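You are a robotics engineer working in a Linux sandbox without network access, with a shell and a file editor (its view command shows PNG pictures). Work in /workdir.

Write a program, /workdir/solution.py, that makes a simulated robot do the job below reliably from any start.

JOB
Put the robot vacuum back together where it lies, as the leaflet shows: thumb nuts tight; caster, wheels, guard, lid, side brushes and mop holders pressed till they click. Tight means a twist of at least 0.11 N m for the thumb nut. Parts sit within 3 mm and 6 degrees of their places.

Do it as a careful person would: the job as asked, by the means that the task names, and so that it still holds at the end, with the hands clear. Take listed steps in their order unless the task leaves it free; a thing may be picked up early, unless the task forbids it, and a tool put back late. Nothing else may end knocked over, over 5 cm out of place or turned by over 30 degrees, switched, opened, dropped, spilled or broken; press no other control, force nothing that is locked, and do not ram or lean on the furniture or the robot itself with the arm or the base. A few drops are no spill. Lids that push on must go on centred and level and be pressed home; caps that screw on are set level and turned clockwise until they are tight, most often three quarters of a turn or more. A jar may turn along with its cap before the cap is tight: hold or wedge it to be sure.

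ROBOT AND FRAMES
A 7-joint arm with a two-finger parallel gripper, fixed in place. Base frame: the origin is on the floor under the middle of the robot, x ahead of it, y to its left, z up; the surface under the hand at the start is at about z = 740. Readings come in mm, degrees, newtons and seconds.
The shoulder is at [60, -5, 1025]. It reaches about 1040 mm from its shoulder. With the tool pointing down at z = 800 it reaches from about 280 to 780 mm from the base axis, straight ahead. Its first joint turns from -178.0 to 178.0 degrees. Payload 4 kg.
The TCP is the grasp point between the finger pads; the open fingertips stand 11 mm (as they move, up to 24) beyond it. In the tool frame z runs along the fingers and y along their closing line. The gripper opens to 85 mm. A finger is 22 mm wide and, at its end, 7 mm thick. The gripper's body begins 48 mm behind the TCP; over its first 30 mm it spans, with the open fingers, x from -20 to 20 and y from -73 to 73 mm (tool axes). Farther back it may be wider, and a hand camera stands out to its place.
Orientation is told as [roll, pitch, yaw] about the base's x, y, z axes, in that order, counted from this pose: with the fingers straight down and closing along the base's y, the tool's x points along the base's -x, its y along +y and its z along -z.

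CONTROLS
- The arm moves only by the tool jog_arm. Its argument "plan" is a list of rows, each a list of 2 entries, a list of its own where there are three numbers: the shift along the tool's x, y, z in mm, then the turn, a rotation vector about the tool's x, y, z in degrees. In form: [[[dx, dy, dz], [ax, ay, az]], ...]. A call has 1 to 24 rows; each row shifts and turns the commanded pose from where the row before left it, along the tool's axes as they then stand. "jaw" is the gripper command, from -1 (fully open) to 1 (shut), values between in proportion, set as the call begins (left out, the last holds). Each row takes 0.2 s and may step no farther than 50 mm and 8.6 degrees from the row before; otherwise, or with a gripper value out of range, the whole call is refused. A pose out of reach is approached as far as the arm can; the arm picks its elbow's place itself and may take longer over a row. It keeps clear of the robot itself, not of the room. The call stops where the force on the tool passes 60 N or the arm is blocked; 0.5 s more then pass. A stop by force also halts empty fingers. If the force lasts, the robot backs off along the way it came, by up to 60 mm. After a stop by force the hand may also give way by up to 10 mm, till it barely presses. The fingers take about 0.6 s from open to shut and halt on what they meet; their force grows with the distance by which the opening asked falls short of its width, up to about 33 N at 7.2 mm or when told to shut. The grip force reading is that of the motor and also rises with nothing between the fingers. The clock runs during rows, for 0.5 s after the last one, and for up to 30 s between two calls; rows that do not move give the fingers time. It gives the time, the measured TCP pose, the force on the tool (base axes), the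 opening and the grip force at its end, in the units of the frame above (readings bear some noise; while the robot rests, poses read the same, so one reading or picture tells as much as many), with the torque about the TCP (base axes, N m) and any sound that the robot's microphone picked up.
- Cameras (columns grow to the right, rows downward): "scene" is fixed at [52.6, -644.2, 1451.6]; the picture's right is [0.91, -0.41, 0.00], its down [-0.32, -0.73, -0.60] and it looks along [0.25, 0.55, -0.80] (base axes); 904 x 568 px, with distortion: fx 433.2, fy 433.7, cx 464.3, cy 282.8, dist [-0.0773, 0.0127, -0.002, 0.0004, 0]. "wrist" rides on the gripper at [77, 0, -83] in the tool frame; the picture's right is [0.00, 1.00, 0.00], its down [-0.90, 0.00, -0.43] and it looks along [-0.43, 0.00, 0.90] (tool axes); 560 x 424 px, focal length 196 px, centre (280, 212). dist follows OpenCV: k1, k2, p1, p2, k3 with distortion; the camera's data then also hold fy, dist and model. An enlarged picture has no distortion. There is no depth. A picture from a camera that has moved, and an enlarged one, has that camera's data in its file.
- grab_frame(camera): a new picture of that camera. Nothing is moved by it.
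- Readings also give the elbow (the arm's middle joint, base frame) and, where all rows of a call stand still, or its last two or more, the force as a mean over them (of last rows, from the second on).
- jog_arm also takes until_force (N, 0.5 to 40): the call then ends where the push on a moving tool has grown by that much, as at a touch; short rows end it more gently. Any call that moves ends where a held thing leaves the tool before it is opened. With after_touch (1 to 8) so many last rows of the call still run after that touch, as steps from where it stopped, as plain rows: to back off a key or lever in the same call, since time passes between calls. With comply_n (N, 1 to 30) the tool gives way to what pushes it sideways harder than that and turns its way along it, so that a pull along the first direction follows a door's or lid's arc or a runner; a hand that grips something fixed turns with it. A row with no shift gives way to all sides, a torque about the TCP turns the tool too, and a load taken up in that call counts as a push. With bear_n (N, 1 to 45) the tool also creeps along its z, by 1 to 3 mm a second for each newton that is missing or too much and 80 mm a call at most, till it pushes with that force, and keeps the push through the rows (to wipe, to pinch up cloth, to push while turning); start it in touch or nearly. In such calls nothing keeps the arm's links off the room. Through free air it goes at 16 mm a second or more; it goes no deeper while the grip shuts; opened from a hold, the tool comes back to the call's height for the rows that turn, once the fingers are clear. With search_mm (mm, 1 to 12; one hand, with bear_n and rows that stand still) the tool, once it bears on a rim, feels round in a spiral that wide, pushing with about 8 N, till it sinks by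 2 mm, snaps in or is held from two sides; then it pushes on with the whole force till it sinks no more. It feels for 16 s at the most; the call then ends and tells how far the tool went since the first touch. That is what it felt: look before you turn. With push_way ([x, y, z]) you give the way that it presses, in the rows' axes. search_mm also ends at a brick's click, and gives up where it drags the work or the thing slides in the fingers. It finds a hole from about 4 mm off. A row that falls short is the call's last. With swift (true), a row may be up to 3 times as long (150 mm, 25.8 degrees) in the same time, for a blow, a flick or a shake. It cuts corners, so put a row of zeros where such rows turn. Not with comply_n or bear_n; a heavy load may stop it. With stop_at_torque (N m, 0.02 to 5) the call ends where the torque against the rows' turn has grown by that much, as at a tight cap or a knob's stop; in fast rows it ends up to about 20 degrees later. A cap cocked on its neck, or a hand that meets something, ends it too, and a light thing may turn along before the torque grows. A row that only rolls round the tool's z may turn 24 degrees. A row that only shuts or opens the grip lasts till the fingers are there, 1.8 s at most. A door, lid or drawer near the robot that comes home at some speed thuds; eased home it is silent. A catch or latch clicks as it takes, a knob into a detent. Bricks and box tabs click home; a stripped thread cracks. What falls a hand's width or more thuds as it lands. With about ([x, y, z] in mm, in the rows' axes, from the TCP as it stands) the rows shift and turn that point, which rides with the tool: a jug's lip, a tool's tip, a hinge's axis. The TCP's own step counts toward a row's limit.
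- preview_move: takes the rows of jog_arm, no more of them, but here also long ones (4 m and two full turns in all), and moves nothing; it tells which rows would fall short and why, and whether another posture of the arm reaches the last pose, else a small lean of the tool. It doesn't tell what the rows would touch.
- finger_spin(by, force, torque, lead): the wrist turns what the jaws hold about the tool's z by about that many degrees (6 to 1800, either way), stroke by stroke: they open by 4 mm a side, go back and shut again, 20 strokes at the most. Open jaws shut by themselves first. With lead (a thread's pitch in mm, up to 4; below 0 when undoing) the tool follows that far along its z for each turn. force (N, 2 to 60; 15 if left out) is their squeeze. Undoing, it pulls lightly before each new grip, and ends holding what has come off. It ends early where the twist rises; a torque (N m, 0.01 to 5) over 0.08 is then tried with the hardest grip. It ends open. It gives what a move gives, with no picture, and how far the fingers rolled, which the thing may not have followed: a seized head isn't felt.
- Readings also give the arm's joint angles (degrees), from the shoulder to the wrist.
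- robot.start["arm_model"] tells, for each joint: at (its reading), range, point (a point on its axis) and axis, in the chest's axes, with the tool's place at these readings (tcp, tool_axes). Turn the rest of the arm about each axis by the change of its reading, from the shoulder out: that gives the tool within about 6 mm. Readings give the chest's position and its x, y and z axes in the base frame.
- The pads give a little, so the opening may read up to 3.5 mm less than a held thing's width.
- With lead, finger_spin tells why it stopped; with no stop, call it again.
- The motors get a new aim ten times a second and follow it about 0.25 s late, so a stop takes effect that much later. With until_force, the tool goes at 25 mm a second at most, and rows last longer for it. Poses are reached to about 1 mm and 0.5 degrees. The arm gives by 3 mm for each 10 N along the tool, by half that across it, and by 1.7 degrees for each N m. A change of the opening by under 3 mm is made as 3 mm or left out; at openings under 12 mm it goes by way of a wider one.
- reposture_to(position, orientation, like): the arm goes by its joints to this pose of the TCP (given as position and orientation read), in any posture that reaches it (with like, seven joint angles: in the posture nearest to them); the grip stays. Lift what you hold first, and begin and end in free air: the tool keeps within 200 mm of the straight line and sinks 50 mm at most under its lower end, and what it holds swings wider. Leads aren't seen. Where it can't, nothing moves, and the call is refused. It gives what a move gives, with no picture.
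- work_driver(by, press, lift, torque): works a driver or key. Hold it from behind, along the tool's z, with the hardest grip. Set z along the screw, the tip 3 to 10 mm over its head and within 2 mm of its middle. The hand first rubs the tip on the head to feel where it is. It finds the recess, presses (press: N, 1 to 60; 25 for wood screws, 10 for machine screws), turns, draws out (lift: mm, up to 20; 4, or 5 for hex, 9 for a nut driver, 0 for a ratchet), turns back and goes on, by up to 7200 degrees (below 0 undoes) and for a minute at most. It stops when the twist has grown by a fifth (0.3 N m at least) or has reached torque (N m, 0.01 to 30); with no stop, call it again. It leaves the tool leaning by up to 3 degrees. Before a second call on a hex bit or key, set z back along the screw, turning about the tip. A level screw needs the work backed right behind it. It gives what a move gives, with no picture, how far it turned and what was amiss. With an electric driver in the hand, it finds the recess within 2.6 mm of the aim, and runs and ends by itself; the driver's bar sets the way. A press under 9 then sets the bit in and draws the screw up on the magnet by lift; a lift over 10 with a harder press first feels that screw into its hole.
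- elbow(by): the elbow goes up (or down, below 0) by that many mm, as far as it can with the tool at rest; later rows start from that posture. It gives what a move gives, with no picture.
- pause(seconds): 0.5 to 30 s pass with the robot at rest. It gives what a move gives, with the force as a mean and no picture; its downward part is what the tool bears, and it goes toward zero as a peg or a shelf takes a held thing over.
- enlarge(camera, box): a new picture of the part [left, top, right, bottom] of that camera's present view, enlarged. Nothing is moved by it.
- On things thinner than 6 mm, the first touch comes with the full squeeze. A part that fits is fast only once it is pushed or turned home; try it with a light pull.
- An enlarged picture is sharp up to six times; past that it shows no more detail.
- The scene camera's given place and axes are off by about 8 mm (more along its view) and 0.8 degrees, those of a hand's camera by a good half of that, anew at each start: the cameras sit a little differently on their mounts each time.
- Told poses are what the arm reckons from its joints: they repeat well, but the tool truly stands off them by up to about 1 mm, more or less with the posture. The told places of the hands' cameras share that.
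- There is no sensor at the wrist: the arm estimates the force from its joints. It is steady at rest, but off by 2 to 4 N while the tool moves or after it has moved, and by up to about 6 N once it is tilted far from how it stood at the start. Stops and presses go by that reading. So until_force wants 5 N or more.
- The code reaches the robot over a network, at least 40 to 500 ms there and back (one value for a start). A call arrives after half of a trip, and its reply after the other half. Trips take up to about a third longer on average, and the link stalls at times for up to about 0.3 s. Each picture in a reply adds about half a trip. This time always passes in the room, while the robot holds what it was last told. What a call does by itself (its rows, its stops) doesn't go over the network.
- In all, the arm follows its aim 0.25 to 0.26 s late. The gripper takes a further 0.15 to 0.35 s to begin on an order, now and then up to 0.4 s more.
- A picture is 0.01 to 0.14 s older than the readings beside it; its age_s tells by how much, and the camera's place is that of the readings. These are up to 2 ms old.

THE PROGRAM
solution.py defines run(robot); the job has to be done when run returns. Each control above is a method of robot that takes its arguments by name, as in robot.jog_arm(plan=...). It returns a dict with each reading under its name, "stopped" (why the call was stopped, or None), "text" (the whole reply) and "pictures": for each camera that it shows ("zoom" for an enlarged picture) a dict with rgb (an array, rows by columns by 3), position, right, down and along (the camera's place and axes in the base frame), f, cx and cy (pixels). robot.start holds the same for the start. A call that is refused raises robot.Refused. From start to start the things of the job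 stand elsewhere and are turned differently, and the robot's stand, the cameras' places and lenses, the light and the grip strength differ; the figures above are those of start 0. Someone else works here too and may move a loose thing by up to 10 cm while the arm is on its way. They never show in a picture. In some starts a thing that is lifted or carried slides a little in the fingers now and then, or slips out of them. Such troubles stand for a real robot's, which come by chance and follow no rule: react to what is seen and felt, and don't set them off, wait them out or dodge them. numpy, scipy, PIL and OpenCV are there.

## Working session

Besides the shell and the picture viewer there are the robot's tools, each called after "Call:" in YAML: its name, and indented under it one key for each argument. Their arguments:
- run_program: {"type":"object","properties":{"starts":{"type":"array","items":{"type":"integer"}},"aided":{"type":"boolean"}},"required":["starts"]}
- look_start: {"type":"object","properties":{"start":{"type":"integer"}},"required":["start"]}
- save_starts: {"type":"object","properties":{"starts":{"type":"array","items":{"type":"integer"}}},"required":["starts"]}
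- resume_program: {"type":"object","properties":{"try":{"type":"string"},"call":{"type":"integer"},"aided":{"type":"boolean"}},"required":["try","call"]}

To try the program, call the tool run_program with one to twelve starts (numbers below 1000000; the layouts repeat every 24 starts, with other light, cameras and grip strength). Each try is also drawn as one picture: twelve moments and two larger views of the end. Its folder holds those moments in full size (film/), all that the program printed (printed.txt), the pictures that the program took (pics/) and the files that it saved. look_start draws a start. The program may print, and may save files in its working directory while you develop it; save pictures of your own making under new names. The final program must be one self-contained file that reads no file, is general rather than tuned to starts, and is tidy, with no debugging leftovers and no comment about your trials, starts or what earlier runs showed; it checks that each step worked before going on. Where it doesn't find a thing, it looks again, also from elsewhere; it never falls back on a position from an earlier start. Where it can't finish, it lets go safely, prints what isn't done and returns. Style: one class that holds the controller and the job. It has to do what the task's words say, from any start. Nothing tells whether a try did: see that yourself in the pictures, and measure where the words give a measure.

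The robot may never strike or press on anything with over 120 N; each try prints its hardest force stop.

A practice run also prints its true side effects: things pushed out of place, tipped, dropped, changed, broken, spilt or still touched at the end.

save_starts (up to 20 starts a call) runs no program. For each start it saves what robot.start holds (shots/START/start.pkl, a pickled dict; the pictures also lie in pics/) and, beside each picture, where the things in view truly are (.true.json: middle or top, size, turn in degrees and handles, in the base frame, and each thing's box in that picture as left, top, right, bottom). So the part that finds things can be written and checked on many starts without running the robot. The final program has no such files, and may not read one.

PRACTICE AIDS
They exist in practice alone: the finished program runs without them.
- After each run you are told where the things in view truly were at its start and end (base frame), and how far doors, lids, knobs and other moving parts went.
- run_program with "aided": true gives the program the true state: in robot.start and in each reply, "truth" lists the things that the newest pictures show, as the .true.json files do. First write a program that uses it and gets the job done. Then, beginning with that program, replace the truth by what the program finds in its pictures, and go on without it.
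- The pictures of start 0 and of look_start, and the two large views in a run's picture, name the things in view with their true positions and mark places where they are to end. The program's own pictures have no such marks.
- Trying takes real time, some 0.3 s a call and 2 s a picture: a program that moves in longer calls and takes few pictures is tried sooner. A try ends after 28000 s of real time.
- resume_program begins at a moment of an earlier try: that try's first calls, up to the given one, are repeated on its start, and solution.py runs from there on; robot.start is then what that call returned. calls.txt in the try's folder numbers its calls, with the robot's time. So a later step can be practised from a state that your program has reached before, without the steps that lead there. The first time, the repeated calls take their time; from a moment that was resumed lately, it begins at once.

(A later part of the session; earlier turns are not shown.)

```bash
cd /workdir; cat dev/p1_geom.py dev/p2_things.py
```

```text
"""Reassembles the robot vacuum in the order of its leaflet.

Every thing is a small model of boxes and rods. Colours in the wrist camera say roughly where
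a thing is, its edges say exactly where. The same fit calibrates the camera on the vacuum,
measures how a part sits in the fingers and checks it in its seat.
Lengths are mm, angles degrees, poses 4x4 matrices in the base frame unless said otherwise.
"""
from itertools import islice, product
from types import SimpleNamespace as Record

import cv2
import numpy as np
from scipy.spatial.transform import Rotation

EYE = np.eye(3)
UP = EYE[2]
BOTH = (1, -1)
CORNERS = np.array([(x, y, z) for x in BOTH for y in BOTH for z in BOTH])
RING = np.array([(np.cos(angle), np.sin(angle), z) for angle in np.arange(12) * np.pi / 6 for z in BOTH])


# ---------------------------------------------------------------- poses

def turn(axis, degrees):
    return cv2.Rodrigues(np.radians(degrees) * np.asarray(axis, float))[0]


def rotvec(rotation):
    return Rotation.from_matrix(rotation).as_rotvec(degrees=True)


def pose(position=(0, 0, 0), rotation=EYE):
    frame = np.eye(4)
    frame[:3, :3], frame[:3, 3] = rotation, position
    return frame


def flat(x, y, z, yaw=0.0):
    return pose((x, y, z), turn(UP, yaw))


def inverse(frame):
    return pose(-frame[:3, :3].T @ frame[:3, 3], frame[:3, :3].T)


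def apply(frame, points):
    return np.asarray(points, float) @ frame[:3, :3].T + frame[:3, 3]


def shifted(frame, offset):
    return pose(frame[:3, 3] + offset, frame[:3, :3])


def nudged(frame, step):
    """The frame shifted by step[:3] and turned about its own origin by step[3:]."""
    return pose(frame[:3, 3] + step[:3], turn(step[3:], 1.0) @ frame[:3, :3])


def difference(frame, origin):
    """The step that nudges origin onto frame."""
    return np.r_[frame[:3, 3] - origin[:3, 3], rotvec(frame[:3, :3] @ origin[:3, :3].T)]


def heading(vector):
    return np.degrees(np.arctan2(vector[1], vector[0]))


def wrap(angle, period=360.0):
    return (angle + period / 2) % period - period / 2


def unit(vectors):
    return vectors / np.maximum(np.linalg.norm(vectors, axis=-1, keepdims=True), 1e-9)


def norm(vector):
    return float(np.linalg.norm(vector))


# ---------------------------------------------------------------- shapes

def box(size, foot, colour, at=(0, 0), bevel=0.0, yaw=0.0, base=np.eye(4)):
    """A box standing at height foot over base."""
    return Record(round=False, half=np.array(size) / 2, frame=base @ flat(*at, foot + size[2] / 2, yaw),
                  colour=colour, bevel=bevel)


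def rod(diameter, length, foot, colour, at=(0, 0), bevel=0.0, axis=EYE):
    """A cylinder standing at height foot, then turned about its middle by axis."""
    solid = box((diameter, diameter, length), foot, colour, at, bevel)
    solid.round, solid.frame = True, solid.frame @ pose(rotation=axis)
    return solid


def spread(length):
    """Evenly spaced stations between -1 and 1 for an edge of this length."""
    count = max(2, int(round(length / 2.5)))
    return (np.arange(count) + 0.5) / count * 2 - 1


def edge_rows(points, tangent, first, second, bevel=0.0):
    """Edge samples: core point, tangent, the normals of the two faces, the bevel's radius."""
    columns = np.broadcast_arrays(points - bevel * (first + second), tangent, first, second)
    return np.c_[np.hstack(columns), np.full(len(points), bevel)]


def outline(half, height, rounded=False, top=1, wall=0, bevel=0.0):
    """Edge samples round a level rectangle or circle; wall is 1 outside, -1 in a hole, 0 for paint."""
    if rounded:
        angle = spread(max(2 * np.pi * half[0], 80)) * np.pi
        out = np.c_[np.cos(angle), np.sin(angle), 0 * angle]
        points = out * half[0]
    else:
        sides = [(sign * EYE[k], EYE[1 - k] * half[1 - k] * 0.94, half[k]) for k in (0, 1) for sign in (1, -1)]
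        runs = [np.outer(spread(2 * norm(along)), along) + normal * far for normal, along, far in sides]
        out = np.vstack([np.tile(side[0], (len(run), 1)) for side, run in zip(sides, runs)])
        points = np.vstack(runs)
    return edge_rows(points + height * UP, np.cross(UP, out), top * UP, wall * out if wall else top * UP, bevel)


def moved_edges(frame, rows):
    turned = (rows[:, :12].reshape(-1, 4, 3) @ frame[:3, :3].T).reshape(-1, 12)
    turned[:, :3] += frame[:3, 3]
    return np.c_[turned, rows[:, 12]]


def paint(size, height, at=(0, 0), yaw=0.0, top=1, wall=0):
    """Edge samples of a level mark: a rectangle, or a disc where size is one number."""
    return moved_edges(flat(*at, 0, yaw), outline(np.broadcast_to(size, 2) / 2, height, np.isscalar(size), top, wall))


def mouths(size, tall):
    """Edge samples of both ends of an upright hole."""
    return [paint(size, tall, wall=-1), paint(size, 0, top=-1, wall=-1)]


def ball_edges(radius, height):
    """Edge samples that lie on a ball's outline from wherever it is seen."""
    tangents = unit(np.array([way for way in np.ndindex(3, 3, 3) if way != (1, 1, 1)]) - 1.0)
    tangents = np.vstack([tangents @ turn((1, 2, 3), degrees) for degrees in (0, 8)])
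    return edge_rows(np.tile(height * UP, (len(tangents), 1)), tangents, 0 * UP, 0 * UP, radius)


def solid_edges(solid):
    half = solid.half
    rows = [outline(half, top * half[2], solid.round, top, 1, solid.bevel) for top in BOTH]
    upright = np.outer(spread(2 * half[2]) * 0.85, half * UP)
    for sign in (1, -1):
        if solid.round:
            rows.append(edge_rows(upright, sign * UP, 0 * UP, 0 * UP, half[0]))
        else:
            rows += [edge_rows(upright + half * (sign, other, 0), UP, sign * EYE[0], other * EYE[1], solid.bevel)
                     for other in (1, -1)]
    return moved_edges(solid.frame, np.vstack(rows))


def shape(solids, rough=(), marks=(), hollows=()):
    """A model: solids with true edges, rough solids that only give colour and hide things, marks, and hollows."""
    edges = [solid_edges(solid) for solid in solids] + list(marks) + [np.zeros((0, 13))]
    solids = [*solids, *rough]
    hull = np.vstack([apply(solid.frame, solid.half * (RING if solid.round else CORNERS)) for solid in solids])
    middle = (hull.min(0) + hull.max(0)) / 2
    weights = [solid.half.prod() for solid in solids]
    return Record(solids=solids, hollows=hollows, edges=np.vstack(edges), hull=hull, middle=middle,
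                  centre=np.average([solid.frame[:3, 3] for solid in solids], 0, weights),
                  radius=1.04 * np.linalg.norm(hull - middle, axis=1).max())


def span(solid, frame, origin, rays, grow):
    """Where rays enter and leave a solid of a thing that stands at frame."""
    place, half = frame @ solid.frame, np.maximum(solid.half + grow, 0)
    origin, rays = (origin - place[:3, 3]) @ place[:3, :3], rays @ place[:3, :3]
    safe = np.where(np.abs(rays) < 1e-9, 1e-9, rays)
    one, two = (-half - origin) / safe, (half - origin) / safe
    near, far = np.maximum.reduce(list(np.minimum(one, two).T)), np.minimum.reduce(list(np.maximum(one, two).T))
    if solid.round:
        a = np.maximum(safe[:, 0] ** 2 + safe[:, 1] ** 2, 1e-12)
        b = (origin[:2] * safe[:, :2]).sum(1)
        square = b * b - a * (origin[:2] @ origin[:2] - half[0] ** 2)
        root = np.sqrt(np.maximum(square, 0))
        near = np.where(square > 0, np.maximum(near, (-b - root) / a), np.inf)
        far = np.minimum(far, (-b + root) / a)
    return near, far


def cast(things, origin, rays, grow=0.0):
    """Distance and colour at which each ray first meets one of the (shape, pose) things."""
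    depth, colour = np.full(len(rays), np.inf), np.full(len(rays), -1)
    for model, frame in things:
        line = apply(frame, model.middle) - origin
        chosen = np.flatnonzero(line @ line - (rays @ line) ** 2 < (model.radius + 2 * abs(grow)) ** 2)
        if len(chosen) == 0:
            continue
        gaps = [(*span(hollow, frame, origin, rays[chosen], -grow), hollow.colour) for hollow in model.hollows]
        for solid in model.solids:
            near, far = span(solid, frame, origin, rays[chosen], grow)
            shown = np.full(len(chosen), solid.colour)
            for enter, leave, lining in gaps:
                within = (enter < near) & (near < leave)
                near[within], shown[within] = leave[within], lining
            hit = (near < far) & (near > 0) & (near < depth[chosen])
            depth[chosen[hit]], colour[chosen[hit]] = near[hit], shown[hit]
    return depth, colour


def outside(solid, points):
    """How far the points lie outside a solid; below zero within it."""
    local = np.abs((points - solid.frame[:3, 3]) @ solid.frame[:3, :3])
    if solid.round:
        local = np.c_[np.hypot(local[:, 0], local[:, 1]), np.zeros(len(local)), local[:, 2]]
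    gap = local - solid.half
    return np.linalg.norm(np.maximum(gap, 0), axis=1) + np.minimum(gap.max(1), 0)


def clearance(things, points, enough=80.0):
    """Distance from each point to the nearest of the (shape, pose) things, up to enough."""
    best = np.full(len(points), enough)
    for model, frame in things:
        local = (points - frame[:3, 3]) @ frame[:3, :3]
        chosen = np.flatnonzero(np.linalg.norm(local - model.middle, axis=1) < model.radius + enough)
        if len(chosen):
            gap = np.min([outside(solid, local[chosen]) for solid in model.solids], 0)
            gap = np.max([gap, *[-outside(hollow, local[chosen]) for hollow in model.hollows]], 0)
            best[chosen] = np.minimum(best[chosen], gap)
    return best


# ---------------------------------------------------------------- edges in pictures

def project(view, points):
    local = (points - view.frame[:3, 3]) @ view.frame[:3, :3]
    return view.centre + view.f * local[..., :2] / np.maximum(local[..., 2:], 1.0)


def rays_through(view, pixels):
    return unit(np.c_[(pixels - view.centre) / view.f, np.ones(len(pixels))]) @ view.frame[:3, :3].T


def in_picture(view, pixels, margin=0.0):
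    return ((pixels > margin) & (pixels < np.array(view.rgb.shape[1::-1]) - margin)).all(-1)


def visible_edges(view, model, frame, others=()):
    """The model's edge points that the view can see, their tangents, and which are on the outline."""
    rows = moved_edges(frame, model.edges)
    core, tangent, first, second, bevel = np.split(rows, [3, 6, 9, 12], axis=1)
    eye = view.frame[:3, 3]
    sight = unit(eye - core)
    facing = np.c_[(first * sight).sum(1), (second * sight).sum(1)]
    limb = ~first.any(1)
    rim = limb | (facing.min(1) < 0.08)
    across = unit(np.cross(tangent, sight))
    across *= np.where(limb, 1, np.sign((across * (first + second)).sum(1)))[:, None]
    points = core + bevel * np.where(rim[:, None], across, unit(first + second))
    keep = (limb | (facing.max(1) > 0.08)) & (np.abs((tangent * sight).sum(1)) < 0.95)
    keep &= in_picture(view, project(view, points), 4)
    points, tangent, rim = points[keep], tangent[keep], rim[keep]
    distance, rays = np.linalg.norm(points - eye, axis=1), unit(points - eye)
    keep = cast([(model, frame)], eye, rays, -0.5)[0] > distance - 1.5
    keep &= cast(others, eye, rays, 1.0)[0] > distance - 2.5
    return points[keep], tangent[keep], rim[keep]


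def match_edges(view, points, tangent, reach):
    """For each edge point, the best change of colour within reach mm across it in the picture."""
    pixels = project(view, points)
    along = unit(project(view, points + tangent) - pixels)
    normal = along[:, ::-1] * (1, -1)
    scale = view.f / ((points - view.frame[:3, 3]) @ view.frame[:3, 2])
    limit = np.maximum(reach * scale, 2.0)
    steps = np.arange(-int(limit.max()) - 2, int(limit.max()) + 3)
    profile = 0
    for slide in (-2, 0, 2):
        grid = (pixels + slide * along - 0.5)[:, None] + steps[None, :, None] * normal[:, None]
        profile += cv2.remap(view.smooth, grid.astype(np.float32), None, cv2.INTER_LINEAR, borderMode=cv2.BORDER_REPLICATE)
    slope = np.linalg.norm(profile[:, 2:] - profile[:, :-2], axis=2) / 3
    before, middle, after = slope[:, :-2], slope[:, 1:-1], slope[:, 2:]
    contrast = middle / (profile[:, 2:-2].mean(2) / 3 + 25)
    offsets = steps[2:-2] / limit[:, None]
    merit = np.where((middle >= before) & (middle > after) & (np.abs(offsets) <= 1),
                     np.sqrt(contrast) * np.exp(-offsets ** 2), 0)
    best = (np.arange(len(points)), merit.argmax(1))
    bend = np.minimum(before[best] - 2 * middle[best] + after[best], -1e-6)
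    offset = steps[2:-2][best[1]] + np.clip(0.5 * (before[best] - after[best]) / bend, -0.5, 0.5)
    weight = np.where(merit[best] > 0, np.clip(contrast[best] / 0.12 - 0.3, 0, 1), 0)
    return Record(points=points, normal=normal, scale=scale, weight=weight,
                  level=(pixels * normal).sum(1) + offset)


def edge_misses(view, match, points=None):
    """How far, in mm, the model's edge points lie from the edges found for them."""
    pixels = project(view, match.points if points is None else points)
    return ((pixels * match.normal).sum(1) - match.level) / match.scale


def robust_step(miss, slope, weight, reach, prior, drift):
    """The least-squares step for linearised misses that pays little heed to the stray ones."""
    step = np.zeros(len(drift))
    for _ in range(5):
        trust = weight / (1 + ((miss + slope @ step) / (0.35 * reach)) ** 2) ** 2 / 0.8 ** 2
        step = -np.linalg.solve(slope.T * trust @ slope + prior, slope.T * trust @ miss + prior @ drift)
    return step


def fit(views, model, frame, doubt, others=(), reaches=(3.0, 2.0, 1.2, 0.7, 0.5), axes=EYE):
    """Refines a pose on the edges in the views; doubt holds its six errors along and about axes.

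    Returns the pose and the share of the model's outline that lies on an edge in the pictures.
    """
    guess, support = frame, 0.0
    basis = np.kron(np.eye(2), axes)
    prior = basis / np.square(doubt) @ basis.T
    for reach in reaches:
        seen = [(view, visible_edges(view, model, frame, [*others, *view.hand])) for view in views]
        seen = [(view, match_edges(view, points, tangent, reach), rim)
                for view, (points, tangent, rim) in seen if len(points) > 5]
        if not seen:
            return guess, 0.0
        local = [apply(inverse(frame), match.points) for _, match, _ in seen]
        weight = np.concatenate([match.weight * np.where(rim, 1, 0.6) for _, match, rim in seen])

        def misses(trial):
            return np.concatenate([edge_misses(view, match, apply(trial, points))
                                   for (view, match, _), points in zip(seen, local)])

        miss = misses(frame)
        slope = np.array([misses(nudged(frame, step)) - miss for step in 0.01 * np.eye(6)]).T / 0.01
        step = robust_step(miss, slope, weight, reach, prior, difference(frame, guess))
        frame = nudged(frame, step)
        counts = np.concatenate([np.where(rim, 1, 0.3) for _, _, rim in seen])
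        near = np.abs(miss + slope @ step) < np.concatenate([0.3 + 0.5 / match.scale for _, match, _ in seen])
        support = float((counts * near * np.concatenate([m.weight > 0.15 for _, m, _ in seen])).sum() / counts.sum())
    return frame, support
from p1_geom import *  #DEV


# ---------------------------------------------------------------- the things of the job

WOOD, DARK, LIGHT, RED, YELLOW, GREEN, TEAL, SKY, BLUE, PURPLE, STEEL, MIXED, UNSEEN = range(13)
CLICK, THREAD = "click", "thread"
ALONG_X, ALONG_Y = turn(EYE[1], 90), turn(EYE[0], 90)
DECK_HEIGHT = 66.0

# The vacuum's frame lies in the middle of its deck, with x toward the caster.
STUDS = [(80, 51 * side) for side in BOTH]
BRUSH_PEGS = [(96, 106 * side) for side in BOTH]
MOP_PEGS = [(-87, 93 * side) for side in BOTH]
WHEEL_BAYS = [(0, 127 * side) for side in BOTH]
POCKETS = [((31, 31), 20, (132, 0)), ((39, 77), 31, (80, 0)), ((27, 71), 22, (-58, 0)), ((57, 99), 40, (-109, 0)),
           *[((89, 37), 30, at) for at in WHEEL_BAYS]]
SENSORS = [((x, y * side), yaw * side) for x, y, yaw in ((137.6, 58.4, 23), (60.8, 136.5, 66), (-131.8, 70.1, 152))
           for side in BOTH]
VACUUM = shape(
    [],
    [rod(330, DECK_HEIGHT - 0.5, -DECK_HEIGHT, LIGHT), *[rod(6, 14, 0, MIXED, at) for at in STUDS],
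     *[rod(10, 9, 0, MIXED, at) for at in BRUSH_PEGS + MOP_PEGS],
     *[rod(32, 0.2, -0.4, YELLOW, at) for at in BRUSH_PEGS], *[rod(40, 0.2, -0.4, TEAL, at) for at in MOP_PEGS]],
    [*[paint(size, 0, at) for size, _, at in POCKETS], paint((74.7, 187.2), 0),
     *[paint(31.9, 0.3, at) for at in BRUSH_PEGS], *[paint(39.8, 0.3, at) for at in MOP_PEGS],
     *[paint((6.6, 15.6), 0.3, at, yaw) for at, yaw in SENSORS]],
    [box((*size, 99), -depth, colour, at) for size, depth, at, colour in
     [((74.7, 187.2), 4, (0, 0), LIGHT), ((54, 138), 30, (0, 0), DARK), ((28.5, 165), 26.5, (0, 0), DARK),
      *[(*pocket, DARK) for pocket in POCKETS]]])

# The leaflet's frame lies in the middle of its front foot, with x toward the wall.
LEAFLET_FACE = pose(rotation=turn(EYE[1], -60)) @ pose((152, 0, 0))
LEAFLET = shape([], [box((304, 427, 1), -1, LIGHT, base=LEAFLET_FACE), box((304, 427, 1), 0, MIXED, (152, 0)),
                     box((304, 427, 1), -1, MIXED, base=flat(304, 0, 0, 180) @ LEAFLET_FACE)],
                [moved_edges(LEAFLET_FACE, paint((304, 427), 0))])
WALL = shape([], [box((100, 3000, 1200), 0, MIXED, (50, 0))])


def grip(width, height, floor, yaw=90, at=(0, 0), seats=True):
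    """Where the pads may hold a part: closing along yaw (None: any), with no fingertip under floor."""
    return Record(width=width, point=np.r_[at, height], floor=floor, yaw=yaw, seats=seats, frame=np.eye(4))


def end_grip(tall):
    """A grip from underside to top, for a part that lies on its side."""
    hold = grip(tall, -1, -9, at=(0, -tall / 2), seats=False)
    hold.frame = pose(rotation=ALONG_Y.T)
    return hold


def kind(name, model, grips, seats, level, entry, top, period=180, yaw=90, rolls=(0,), fastening=None, straddle=0.0,
         soft=False, give=0.0, two_sided=False):
    """A sort of part. Its frame lies in the middle of its underside, with x along its length.

    Seated, that frame lies at one of the seats, at the height level over the deck and turned by yaw;
    entry is the height at which it first meets the vacuum. It looks the same after a turn by period
    (0: round), and upside down if it is two_sided; it mostly lies rolled about its x by one of rolls.
    The fingertips, opened to straddle, push it home at its own height top, where it may yield by give.
    """
    main = max((solid for solid in model.solids if solid.colour != MIXED), key=lambda solid: solid.half.prod())
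    return Record(name=name, model=model, grips=grips, seats=seats, level=level, entry=entry, top=top, period=period,
                  yaw=yaw, rolls=rolls, fastening=fastening, straddle=straddle, soft=soft, give=give,
                  two_sided=two_sided, colour=main.colour)


def arm_of_brush(size, foot, colour, radius, bevel=0.0):
    return [box(size, foot, colour, turn(UP, yaw)[:2, 0] * radius, bevel, yaw=yaw) for yaw in (0, 120, 240)]


KINDS = [
    kind("water cartridge",
         shape([box((70.1, 26.1, 32.1), 0, SKY, bevel=1.6)], [rod(14, 1, 32, MIXED)], [paint(13.8, 32.8)]),
         [grip(26, 24, 2), grip(70, 24, 2, 0), end_grip(32)], [(-58, 0)], -22, 0, 32, rolls=(0, 90, 180)),
    kind("ball caster",
         shape([box((30.1, 30.1, 30.1), 0, LIGHT, bevel=1.6)], [rod(21, 6, 30, STEEL), rod(14, 4, 36, STEEL)],
               [ball_edges(12, 29)]),
         [grip(30, 21, 2), grip(30, 21, 2, 0), end_grip(41)], [(132, 0)], -20, 0, 41, 90, rolls=(0, 90),
         fastening=CLICK),
    kind("battery pack",
         shape([box((76.1, 38.1, 30.1), 0, BLUE, bevel=1.6)], [box((54.5, 20.7, 0.3), 30, LIGHT)],
               [paint((54.5, 20.7), 30.2)]),
         [grip(38, 21, 2), grip(76, 21, 2, 0, seats=False), end_grip(30)], [(80, 0)], -31, 0, 30, rolls=(0, 90, 180)),
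    kind("battery cover",
         shape([box((126.1, 49.6, 3.3), 0, DARK), box((40, 11.9, 12), 3.3, DARK, bevel=1.6)], [],
               [paint(7.7, 3.3, (51.1 * side, 0)) for side in BOTH]),
         [grip(12, 11, 4.5), grip(40, 11, 4.5, 0)], [(80, 0)], 0, 14, 15),
    kind("thumb nut",
         shape([rod(21.8, 10.8, 0, MIXED)], [rod(22, 0.4, 11.4, YELLOW)], [paint(6.5, 11.8)],
               [rod(6.5, 99, -40, MIXED)]),
         [grip(22.5, 8, 1.5, None), end_grip(12)], STUDS, 3.5, 14, 12.3, 0, rolls=(0, 90), fastening=THREAD,
         two_sided=True),
    kind("brush roller",
         shape([box((12, 27.6, 22.3), 0, YELLOW, (75.9 * side, 0), 1) for side in BOTH],
               [rod(25, 138, 14 - 69, RED, axis=ALONG_X)]),
         [grip(26, 13, 2)], [(0, 0)], -26.5, -4, 27),
    kind("roller guard",
         shape([box((186.1, 73.5, 4), 0, DARK), *[box((36.1, 9.1, 12), 4, MIXED, (0, 24.5 * side), 1.6) for side in BOTH]],
               [], mouths((142, 38.7), 4), [box((142, 38.7, 99), -40, DARK)]),
         [grip(58, 11.5, 5.2), *[grip(36, 11.5, 5.2, 0, (0, 24.5 * side), False) for side in BOTH]],
         [(0, 0)], -4, 0, 16, fastening=CLICK, straddle=42),
    kind("dust cassette",
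         shape([box((98, 56, 40.1), 0, PURPLE, bevel=0.8)], [], mouths((75.3, 43.8), 40.1)[:1],
               [box((75.3, 43.8, 99), 10, MIXED)]),
         [grip(56, 30, 2), *[grip(11.4, 30, 14, 0, (43.3 * side, 0), False) for side in BOTH]],
         [(-109, 0)], -40, 0, 40, straddle=44),
    kind("foam filter",
         shape([box((74.2, 42.2, 12.1), 0, DARK, bevel=1.8)]),
         [grip(42, 11, 1.5), grip(74, 9, 1.5, 0, seats=False)], [(-109, 0)], -30, 0, 12, soft=True, give=3,
         two_sided=True),
    kind("pleated filter",
         shape([box((74.1, 42.1, 14.2), 0, GREEN, bevel=1.8)], [box((66, 34, 0.4), 14, LIGHT)],
               [paint((66.1, 34.1), 14.3)]),
         [grip(42, 12, 1.5), grip(74, 9, 1.5, 0, seats=False)], [(-109, 0)], -18, 0, 14, rolls=(0, 180), give=5),
    kind("cassette lid",
         shape([box((97.9, 55.9, 3), 3, PURPLE), box((39.6, 12.1, 11.7), 6, PURPLE, bevel=1.6)],
               [box((74, 42, 3), 0, PURPLE)]),
         [grip(12, 13.5, 7.2), grip(40, 13.5, 7.2, 0)], [(-109, 0)], -3, 0, 18, fastening=CLICK),
    kind("side brush",
         shape([rod(26.2, 12.8, 0, YELLOW), *arm_of_brush((9.2, 5.7, 2.9), 0.9, YELLOW, 17.5, 0.8)],
               [rod(22, 2.1, 12.8, YELLOW), *arm_of_brush((16, 4, 2), 1, DARK, 31)], [paint(22, 14.9)]),
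         [grip(26, 11, 5, None)], BRUSH_PEGS, 0, 9, 15.2, 120, fastening=CLICK),
    kind("drive wheel",
         shape([box((88.1, 36.2, 30), 0, DARK, bevel=1.6), rod(59.8, 19, 32.2 - 9.5, DARK, axis=ALONG_Y),
                rod(38.2, 20.5, 32.2 - 10.25, LIGHT, axis=ALONG_Y)]),
         [grip(20.4, 41, 31), grip(60, 33, 32, 0, seats=False), end_grip(62)], WHEEL_BAYS, -30, 0, 62, yaw=0,
         rolls=(0, 90), fastening=CLICK),
    kind("mop holder",
         shape([rod(72.4, 3.3, 0, TEAL), rod(24.1, 11.9, 3.3, TEAL, bevel=0.9)]),
         [grip(24, 11, 4.5, None)], MOP_PEGS, 1.5, 9, 15.6, 0, fastening=CLICK),
    kind("mop pad",
         shape([rod(58.3, 13.5, 0, LIGHT, bevel=0.4)], [], mouths(25.4, 13.5), [rod(25.4, 99, -40, LIGHT)]),
         [grip(58, 8.5, 1.5, None)], MOP_PEGS, 4.5, 17, 13.7, 0, straddle=36, two_sided=True),
]


# ---------------------------------------------------------------- the arm and its hand

FLIP = np.diag([1.0, -1.0, -1.0])
OPEN = 85.0


def pointing(side, lean=0.0):
    """Tool axes with the camera toward the heading side and the fingers leaning that way from straight down."""
    return turn(UP, side) @ turn(EYE[1], -lean) @ FLIP


def fingertip(opening):
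    """How far the fingertips stand beyond the TCP; they swing on links as the hand opens."""
    return np.sqrt(57.15 ** 2 - (opening / 2 - 5.5) ** 2) - 32.9


def hand_shape(opening):
    """What of the hand hides things from its camera, in the tool frame."""
    tip, inner = fingertip(opening), opening / 2
    return shape([], [box((76, 90, 40), -100, UNSEEN), *[
        box((width, thick, tall), tip - back - tall, UNSEEN, (0, side * (inner + gap + thick / 2)))
        for width, thick, tall, back, gap in ((22, 7.5, 38, 0, 0), (22, 16, 26, 13, 0), (40, 76 - inner, 70, 33, -3))
        for side in BOTH]])


def hand_balls(opening):
    """Balls (x, y, z, radius) in the tool frame that cover the hand and the wrist."""
    tip, inner = fingertip(opening), opening / 2
    balls = [(x, side * (inner + out), tip - back, radius) for side in BOTH
             for x, out, back, radius in ((-8, 3.5, 3.5, 3.5), (0, 3.5, 3.5, 3.5), (8, 3.5, 3.5, 3.5), (-6, 5, 13, 6),
                                          (6, 5, 13, 6), (-4, 8, 25, 9), (4, 8, 25, 9), (-6, 11, 40, 13), (6, 11, 40, 13),
                                          (-7, 21, 52, 12), (7, 21, 52, 12))]
    balls += [(0, y, -66, 22) for y in (-52, -20, 20, 52)] + [(0, 0, z, 46) for z in range(-112, -330, -35)]
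    return np.array(balls + [(84, 0, -98, 27), (62, 28, -165, 32), (62, -28, -165, 32), (-46, 0, -125, 24)])


def arm_sizes(start):
    model = start["arm_model"]
    joints = np.array(model["point"]) + start["chest position"]
    return Record(shoulder=np.r_[joints[0, :2], joints[1, 2]], upper=norm(joints[3] - joints[1]),
                  fore=norm(joints[5] - joints[3]), hand=norm(np.array(model["tcp"]) - model["point"][5]))


def posture(arm, tool, least_lift=5.0):
    """Joint angles with the elbow straight up, or None where the pose is not comfortably reached."""
    line = tool[:3, 3] - arm.hand * tool[:3, 2] - arm.shoulder
    reach = norm(line)
    if not 240 < reach < arm.upper + arm.fore - 7 or norm(line[:2]) < 150:
        return None
    lift = np.degrees(np.arccos(line[2] / reach) - np.arccos(
        (arm.upper ** 2 + reach ** 2 - arm.fore ** 2) / (2 * arm.upper * reach)))
    elbow = np.degrees(np.arccos((reach ** 2 - arm.upper ** 2 - arm.fore ** 2) / (2 * arm.upper * arm.fore)))
    wrist = (turn(UP, heading(line)) @ turn(EYE[1], lift + elbow)).T @ tool[:3, :3]
    roll, bend = -heading(wrist[:, 2]), np.degrees(np.arccos(np.clip(wrist[2, 2], -1, 1)))
    spin = wrap(180 - heading(wrist[2, :2] * (-1, 1)))
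    if lift < least_lift or abs(roll) > 110 or not 10 < bend < 109 or abs(spin) > 160:
        return None
    return np.array([heading(line), lift, 0, elbow, roll, bend, spin])


def around_shoulder(arm, tool):
    """A pose as bearing, radius, height, lean (two angles) and twist, all seen from the shoulder."""
    line = tool[:3, 3] - arm.shoulder
    axes = turn(UP, -heading(line)) @ tool[:3, :3]
    lean = unit(np.cross(-UP, axes[:, 2])) * np.degrees(np.arccos(np.clip(-axes[2, 2], -1, 1)))
    return np.r_[heading(line), norm(line[:2]), line[2], lean[:2], heading(turn(-lean, 1.0) @ axes[:, 0])]


def from_shoulder(arm, numbers):
    bearing = turn(UP, numbers[0])
    return pose(arm.shoulder + bearing @ (numbers[1], 0, numbers[2]),
                bearing @ turn(np.r_[numbers[3:5], 0], 1.0) @ pointing(numbers[5]))


def swing(arm, start, goal):
    """Poses from start to goal round the shoulder, twisting the way that the last joint allows."""
    first, last = around_shoulder(arm, start), around_shoulder(arm, goal)
    change = last - first
    travel = norm(np.r_[np.radians(change[0]) * max(first[1], last[1]), change[1:3]])
    count = int(max(travel / 44, norm(np.r_[change[3:5], abs(change[0]) + abs(change[5])]) / 7.5)) + 1
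    return [from_shoulder(arm, first + change * (k + 1) / count) for k in range(count)]


def straight(start, goal, stride=48.0):
    change = difference(goal, start)
    count = int(max(norm(change[:3]) / stride, norm(change[3:]) / 8.3)) + 1
    return [nudged(start, change * (k + 1) / count) for k in range(count)]
```

```bash
cd /workdir; cat dev/p3_sight.py
```

```text
from p2_things import *  #DEV


# ---------------------------------------------------------------- colours in pictures

HUES = ((10, RED), (44, WOOD), (75, YELLOW), (160, GREEN), (194, TEAL), (212, SKY), (243, BLUE), (310, PURPLE),
        (361, RED))
DECK_TINT = np.array([0.95, 1.0, 1.07])


def blurred(image):
    small = cv2.resize(np.float32(image), None, fx=1 / 8, fy=1 / 8, interpolation=cv2.INTER_AREA)
    return cv2.resize(cv2.GaussianBlur(small, (0, 0), 8), image.shape[1::-1])


def colours(smooth, balance):
    """Each pixel's colour class; balance holds the gains that make grey things grey.

    Greys count as light or dark by their brightness against that of the wood round them.
    """
    rgb = cv2.GaussianBlur(smooth, (0, 0), 0.6) * balance.astype(np.float32)
    hue, saturation, value = cv2.split(cv2.cvtColor(rgb, cv2.COLOR_RGB2HSV))
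    limits, names = np.array(HUES).T
    classes = names[np.searchsorted(limits, hue)]
    green, blue = rgb[..., 1], rgb[..., 2]
    classes[(classes == WOOD) & (hue > 31) & (green - blue > 0.32 * (green + blue + 6))] = YELLOW
    grey = saturation * value < 0.24 * value + 4
    wood = (classes == WOOD) & ~grey
    usual = np.median(value[wood]) if wood.mean() > 0.03 else 70.0
    shade = (blurred(value * wood) + 0.03 * usual) / (blurred(wood) + 0.03)
    classes[grey] = np.where(value > np.minimum(1.35 * shade, 135), LIGHT, DARK)[grey]
    return classes.astype(np.uint8)


def make_view(picture, lens, balance, bias):
    """A picture with its camera's pose: as told, less the offset bias, then corrected by the pose lens."""
    axes = np.c_[picture["right"], picture["down"], picture["along"]]
    told = pose(picture["position"] - bias, Rotation.from_matrix(axes).as_matrix())
    rgb = np.asarray(picture["rgb"])
    smooth = cv2.GaussianBlur(rgb.astype(np.float32), (0, 0), 0.8)
    return Record(rgb=rgb, smooth=smooth, classes=colours(smooth, balance), told=told, frame=told @ lens,
                  f=picture["f"], centre=np.array([picture["cx"], picture["cy"]]), hand=[])


def mounting(views, tools):
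    """The camera's told pose on the tool, and the level offset between its told places and the tool's."""
    rows = np.vstack([np.c_[tool[:3, :3], EYE[:, :2]] for tool in tools])
    lines = np.concatenate([view.told[:3, 3] - tool[:3, 3] for view, tool in zip(views, tools)])
    numbers = np.linalg.lstsq(rows, lines, rcond=None)[0]
    turns = Rotation.from_matrix([tool[:3, :3].T @ view.told[:3, :3] for view, tool in zip(views, tools)])
    return pose(numbers[:3], turns.mean().as_matrix()), np.r_[numbers[3:], 0]


def sample(view, image, points, outside=UNSEEN):
    """What an image of the view's size holds at these points of the room."""
    pixels = project(view, points)
    seen = in_picture(view, pixels)
    column, row = np.moveaxis(np.where(seen[..., None], pixels, 0).astype(int), -1, 0)
    return np.where(seen.reshape(seen.shape + (1,) * (image.ndim - 2)), image[row, column], outside)


def on_plane(view, pixels, height):
    rays = rays_through(view, np.reshape(pixels, (-1, 2)))
    return view.frame[:3, 3] + rays * ((height - view.frame[2, 3]) / np.minimum(rays[:, 2], -0.02))[:, None]


def sketch(view, point, cell, known=()):
    """A coarse copy of the view with cells of about that many mm at point; known things are blanked as MIXED.

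    Its mask cut holds what the hand hides and the picture's border.
    """
    eye = view.frame[:3, 3]
    scale = view.f / ((point - eye) @ view.frame[:3, 2])
    stride = max(1, int(round(cell * scale)))
    classes = view.classes[stride // 2::stride, stride // 2::stride].copy()
    coarse = Record(classes=classes, rgb=classes, frame=view.frame, f=view.f / stride, cell=stride / scale,
                    centre=(view.centre - stride // 2 - 0.5) / stride + 0.5)
    coarse.pixels = np.indices(classes.shape)[::-1].reshape(2, -1).T + 0.5
    coarse.rays = rays_through(coarse, coarse.pixels)
    coarse.cut = blank_out(coarse, view.hand) | ~in_picture(coarse, coarse.pixels, 1).reshape(classes.shape)
    blank_out(coarse, known)
    return coarse


def blank_out(coarse, things):
    hidden = (cast(things, coarse.frame[:3, 3], coarse.rays, 3.0)[1] >= 0).reshape(coarse.classes.shape)
    coarse.classes[hidden] = MIXED
    return hidden


def overlap(coarse, model, frame, search):
    """Slides a thing's picture by up to search mm to where it explains most of a sketch.

    Returns its pose there, the area that it explains, and that area as a share of its own.
    """
    middle = apply(frame, model.middle)
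    outline_pixels = project(coarse, apply(frame, model.hull))
    rim, reach = int(7 / coarse.cell) + 2, int(search / coarse.cell) + 1
    size = np.array(coarse.classes.shape[::-1])
    low = np.clip(outline_pixels.min(0), -size, size).astype(int) - rim
    columns, rows = np.clip(outline_pixels.max(0), 0, 2 * size).astype(int) + rim - low
    pixels = np.indices((rows, columns))[::-1].reshape(2, -1).T + low + 0.5
    drawn = cast([(model, frame)], coarse.frame[:3, 3], rays_through(coarse, pixels))[1].reshape(rows, columns)
    areas = {colour: np.count_nonzero(drawn == colour) for colour in set(np.unique(drawn)) - {-1, MIXED}}
    if not areas:
        return frame, 0.0, 0.0
    weights = {colour: min(np.sqrt(max(areas.values()) / area), 3) for colour, area in areas.items()}
    seen = cv2.warpAffine(coarse.classes, np.c_[np.eye(2), reach - low], (int(columns + 2 * reach), int(rows + 2 * reach)),
                          flags=cv2.INTER_NEAREST, borderValue=UNSEEN)
    inner, outer = (cv2.dilate(np.uint8(drawn >= 0), np.ones((2 * k + 1, 2 * k + 1), np.uint8)) for k in (1, rim))
    bare, blank = seen == WOOD, seen == MIXED
    layers = [(-0.5 * ~(bare | blank), outer - inner)]
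    for colour, weight in weights.items():
        worths = (0, -0.4, 1) if colour == STEEL else (0, -1, -0.4)
        layers.append((np.select([seen == colour, blank, bare], [1, *worths[:2]], worths[2]), weight * (drawn == colour)))
    gain = sum(cv2.matchTemplate(np.float32(worth), np.float32(mask), cv2.TM_CCORR) for worth, mask in layers)
    row, column = np.unravel_index(cv2.GaussianBlur(gain, (0, 0), 0.7).argmax(), gain.shape)
    moved = on_plane(coarse, project(coarse, middle) + (column - reach, row - reach), middle[2])[0]
    shown = max(1 - blank[row:row + rows, column:column + columns][drawn >= 0].mean(), 0.6)
    share = float(gain[row, column] / sum(weights[colour] * area for colour, area in areas.items()) / shown)
    return shifted(frame, moved - middle), share * shown * sum(areas.values()) * coarse.cell ** 2, share


def best_overlap(coarse, model, frames, search, step):
    """The best of these poses after sliding, refined in its turn about the vertical within step degrees."""
    best = max((overlap(coarse, model, frame, search) for frame in frames), key=lambda result: result[2])
    for part in (0.5, 0.25) if best[2] > 0.1 else ():
        turns = [nudged(best[0], np.r_[0, 0, 0, 0, 0, side * part * step]) for side in ((0, 1, -1) if step else (0,))]
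        best = max((overlap(coarse, model, frame, search * part) for frame in turns), key=lambda result: result[2])
    return best


def resting(model, rotation, point):
    """The pose in which the model lies on the level of point with its middle over it."""
    return pose(point - np.r_[(rotation @ model.middle)[:2], (model.hull @ rotation[2]).min()], rotation)


def fit_vacuum(view, frames, search, others=()):
    """The vacuum's pose as one view shows it, begun from each of these guesses, and how well the edges bear it out."""
    coarse = sketch(view, frames[0][:3, 3], 2)
    fits = [fit([view], VACUUM, best_overlap(coarse, VACUUM, [frame], search, 3)[0], (8, 8, 8, 0.7, 0.7, 2), others,
                (5, 4, 3, 2, 1.2, 0.7, 0.5)) for frame in frames]
    return max(fits, key=lambda result: result[1])


def calibrate(views, frame, deck):
    """The lens correction and the vacuum's pose that best explain the views, given the felt height of its deck."""
    seen = []
    for view in views:
        shown, support = fit_vacuum(view, [shifted(frame, rise * UP) for rise in (0, 10, -10)], 25)
        if support > 0.6:
            match = match_edges(view, *visible_edges(view, VACUUM, shown, view.hand)[:2], 0.6)
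            seen.append((view, match, apply(inverse(shown), match.points)))
    if len(seen) < 4:
        raise RuntimeError("the vacuum's edges are not clear in the pictures")

    def misses(numbers):
        for (view, _, _), slip in zip(seen, numbers[10:].reshape(-1, 6)):
            view.frame = nudged(view.told @ nudged(np.eye(4), numbers[:6]), slip)
        return np.concatenate([edge_misses(view, match, apply(flat(*numbers[6:10]), local))
                               for view, match, local in seen])

    numbers = first = np.r_[np.zeros(6), frame[:2, 3], deck or frame[2, 3], heading(frame[:3, 0]), np.zeros(6 * len(seen))]
    doubt = np.r_[6, 6, 10, 0.6, 0.6, 0.6, 20, 20, 0.1 if deck else 20, 5, np.tile([0.3] * 3 + [0.04] * 3, len(seen))]
    weight = np.concatenate([match.weight for _, match, _ in seen])
    for reach in (50, 10, 2, 0.8):
        miss = misses(numbers)
        slope = np.array([misses(numbers + step) - miss for step in 0.01 * np.eye(len(numbers))]).T / 0.01
        numbers = numbers + robust_step(miss, slope, weight, reach, np.diag(doubt ** -2.0), numbers - first)
    for view in views:
        view.frame = view.told
    return nudged(np.eye(4), numbers[:6]), flat(*numbers[6:10])


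DEBUG = lambda *a: None  #DEV
def ways_to_lie(sort):
    """The usual rotations of a kind of part on the table, in groups that may look alike, and the step within each."""
    for roll in sort.rolls:
        step = 10 if sort.model.radius > 60 else 15
        if roll % 180:
            for quarter in range(0, 360, 90):
                yield [turn(UP, quarter + yaw) @ turn(EYE[0], roll) for yaw in range(0, 90, step)], step
        else:
            yield [turn(UP, yaw) @ turn(EYE[0], roll) for yaw in range(0, sort.period or 1, step)], sort.period and step


def fit_lying(view, sort, frame, others):
    """The exact pose of a part that rests on a level surface, and how well the edges bear it out."""
    spin = 5.0 if sort.period or frame[2, 2] < 0.5 else 0.01
    return fit([view], sort.model, frame, (4, 4, 0.2, 0.05, 0.05, spin), others, (4.0, 2.5, 1.5, 0.8, 0.5))


def fit_held(view, held):
    """The pose of a part in the fingers, where it may have slid or pivoted, and how well the edges bear it out.

    A small part shows too little perspective to tell a pivot or a sideways shift from a slide downward.
    """
    frame, axes = view.tool @ held.local, view.tool[:3, :3]
    twist = 1.0 if held.kind.period or abs(frame[2, 2]) < 0.5 else 0.3
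    firm, loose, pivots = (1.2, 0.8, 0.4, 0.4, 0.7, twist), (1.5, 0.8, 2, 0.8, 4, twist), (0, 7, -7, 18, -18)
    if held.model.radius < 16:
        firm, loose, pivots = (0.3, 0.8, 1.5, 0.3, 0.3, twist), (0.3, 0.8, 2, 0.3, 0.3, twist), (0,)
    best = fit([view], held.model, frame, firm, (), (2.5, 1.5, 0.8, 0.5), axes)
    bar = best[1] + 0.08
    pad = apply(view.tool, (0, 0, 15))
    for slide, pivot in product((0, 3, 6, 10), pivots) if bar < 1 else ():
        guess = pose(pad - slide * UP, turn(axes[:, 1], pivot)) @ pose(-pad) @ frame
        trial = fit([view], held.model, guess, loose, (), (3.0, 1.8, 1.0, 0.5), axes)
        merit = trial[1] - 0.002 * abs(pivot)
        if merit > bar:
            best, bar = trial, merit
    return best


def hidden(view, model, frame, others):
    """Whether the hand or other things hide much of a part."""
    eye = view.frame[:3, 3]
    lines = apply(frame, 0.7 * model.hull + 0.3 * model.middle) - eye
    return np.mean(cast([*others, *view.hand], eye, unit(lines), 3.0)[0] < np.linalg.norm(lines, axis=1)) > 0.25


def patches(coarse, colour):
    """The middles of the patches of one colour that are big enough for a part and not cut off."""
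    square = np.ones((3, 3), np.uint8)
    filled = np.uint8(coarse.classes == colour)
    if colour in (DARK, LIGHT):
        filled = cv2.morphologyEx(np.uint8(~np.isin(coarse.classes, (WOOD, MIXED))), cv2.MORPH_OPEN, square)
    regions = cv2.connectedComponents(filled)[1]
    whole = ~np.isin(regions, [0, *np.unique(regions[cv2.dilate(np.uint8(coarse.cut), square) > 0])])
    mask = np.uint8(whole & (coarse.classes == colour))
    mask = cv2.morphologyEx(mask, cv2.MORPH_OPEN if colour == DARK else cv2.MORPH_CLOSE, square)
    _, _, stats, middles = cv2.connectedComponentsWithStats(mask)
    areas = stats[1:, cv2.CC_STAT_AREA] * coarse.cell ** 2
    return [middles[k + 1] + 0.5 for k in np.argsort(-areas) if (80 if colour == YELLOW else 200) < areas[k] < 25000]


def recognise(view, coarse, colour, point, others):
    """The part of that main colour which lies at point, or None."""
    best = None
    for sort in (sort for sort in KINDS if sort.colour == colour):
        for rotations, step in ways_to_lie(sort):
            frames = [resting(sort.model, rotation, point) for rotation in rotations]
            frame, area, share = best_overlap(coarse, sort.model, frames, 0.5 * sort.model.radius + 8, step)
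            if share > 0.35:
                frame, support = fit_lying(view, sort, frame, others)
                DEBUG(sort, frame, area, share, support)  #DEV
                merit = np.sqrt(area) * share * (support + 0.1) * (1 if frame[2, 2] > 0.5 else 0.85)
                if support > 0.35 and share + support > 1.15 and (best is None or merit > best.merit):
                    best = Record(kind=sort, frame=frame, merit=merit, trust=share + support)
    return best


def unchanged(view, earlier, height):
    """The mask of what a view shows just as an earlier one did, which was taken from much the same place."""
    pixels = np.indices(view.classes.shape)[::-1].reshape(2, -1).T + 0.5
    grid = project(earlier, on_plane(view, pixels, height)).reshape(*view.classes.shape, 2) - 0.5
    before = cv2.remap(earlier.smooth, np.float32(grid), None, cv2.INTER_LINEAR, borderMode=cv2.BORDER_REPLICATE)
    ratio = np.log((view.smooth + 20) / (before + 20))
    differs = np.abs(cv2.blur(ratio - np.median(ratio, (0, 1)), (3, 3))).max(2) > 0.1
    return cv2.morphologyEx(np.uint8(differs), cv2.MORPH_OPEN, np.ones((5, 5), np.uint8)) == 0


def meeting(views, pixels):
    """The point nearest to the rays through one pixel of each view."""
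    rays = [rays_through(view, np.reshape(pixel, (1, 2))) for view, pixel in zip(views, pixels)]
    across = [EYE - ray.T @ ray for ray in rays]
    return np.linalg.solve(sum(across), sum(matrix @ view.frame[:3, 3] for matrix, view in zip(across, views)))


def rough_poses(sketches, sort, point):
    """The poses, in any rotation, in which a part near point best explains sketches from several sides."""
    model = sort.model

    def slid(rotation, middle, search):
        results = [overlap(coarse, model, pose(middle - rotation @ model.middle, rotation), search) for coarse in sketches]
        pixels = [project(coarse, apply(result[0], model.middle)) for coarse, result in zip(sketches, results)]
        return Record(rotation=rotation, middle=meeting(sketches, pixels), area=sum(result[1] for result in results),
                      share=np.mean([result[2] for result in results]))

    rotations = [turn(UP, yaw) @ turn(EYE[1], tilt) @ turn(UP, spin) for tilt in np.arange(9) * 22.5
                 for yaw in np.linspace(0, 360, max(1, round(16 * np.sin(np.radians(tilt)))), endpoint=False)
                 for spin in np.arange(0, sort.period or 1, 15 if tilt % 180 == 0 else 30)]
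    trials = sorted((slid(rotation, point, 0.5 * model.radius + 12) for rotation in rotations), key=lambda trial: -trial.area)
    firsts = {tuple(np.round(1.3 * trial.rotation[:, 2])): trial for trial in trials[:len(trials) // 2][::-1]}
    for best in trials[:8] + [trial for trial in firsts.values() if trial.area < trials[7].area]:
        for step in (12, 12, 6, 6, 3):
            turns = [EYE, *[turn(axis, side * step) for axis in EYE for side in BOTH]]
            best = max((slid(change @ best.rotation, best.middle, 8) for change in turns), key=lambda trial: trial.area)
        yield pose(best.middle - best.rotation @ model.middle, best.rotation), best.share


def recognise_anyhow(views, sketches, sort, point, others, table):
    """The part of that kind which lies near point in whatever pose, or None."""
    model, best = sort.model, None
    for frame, share in rough_poses(sketches, sort, point):
        if share > 0.2:
            frame, support = fit(views, model, frame, (5, 5, 5, 8, 8, 8), others, (6, 4, 3, 2, 1.2, 0.8, 0.5))
            points = apply(frame, model.hull)
            sunk = max(table - points[:, 2].min(), -clearance(others, points).min(), 2) - 2
            share = np.mean([overlap(coarse, model, frame, 0)[2] for coarse in sketches])
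            merit = support + 0.5 * share - 0.03 * sunk
            DEBUG(sort, frame, sunk, share, support)  #DEV
            if merit > 0.75 and (best is None or merit > best.merit):
                best = Record(kind=sort, frame=frame, merit=merit, trust=share + support)
    if best and sort.two_sided and best.frame[2, 2] < 0:
        best.frame = best.frame @ pose(2 * model.middle, FLIP)
    return best


def table_outline(views, centre):
    """The corners of the wooden top on which centre lies, as far as 900 mm from it."""
    steps = 5.0 * np.arange(-180, 181)
    grid = np.stack([*np.meshgrid(steps, steps), np.zeros((361, 361))], -1)
    radius = np.linalg.norm(grid, axis=-1)

    def wood(frame):
        votes = []
        for view in views:
            mask = sample(view, view.classes, apply(frame, grid)) == WOOD
            shade = sample(view, view.smooth[..., 1], apply(frame, grid))
            usual = np.median(shade[mask & (radius < 480)]) if (mask & (radius < 480)).any() else 0
            votes.append(np.select([mask & (shade > 1.6 * usual), mask & (shade > 0.6 * usual)], [-1, 1]))
        mask = np.uint8(np.sum(votes, 0) > 0)
        return cv2.morphologyEx(mask, cv2.MORPH_OPEN, cv2.getStructuringElement(cv2.MORPH_ELLIPSE, (9, 9)))

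    frame = flat(*centre, cv2.minAreaRect(cv2.findNonZero(wood(pose(centre)) * (radius < 560)))[2])
    mask = wood(frame)
    (left, right), (low, high) = (steps[profile > 0.5 * profile.max()][[0, -1]] for profile in (mask.sum(0), mask.sum(1)))
    return apply(frame, [(left, low, 0), (right, low, 0), (right, high, 0), (left, high, 0)])[:, :2]


def inside(corners, points):
    """How far inside a convex outline the points lie, in plan."""
    sides = unit(np.roll(corners, -1, 0) - corners)
    offsets = np.asarray(points)[..., None, :2] - corners
    return (sides[:, 0] * offsets[..., 1] - sides[:, 1] * offsets[..., 0]).min(-1)
```

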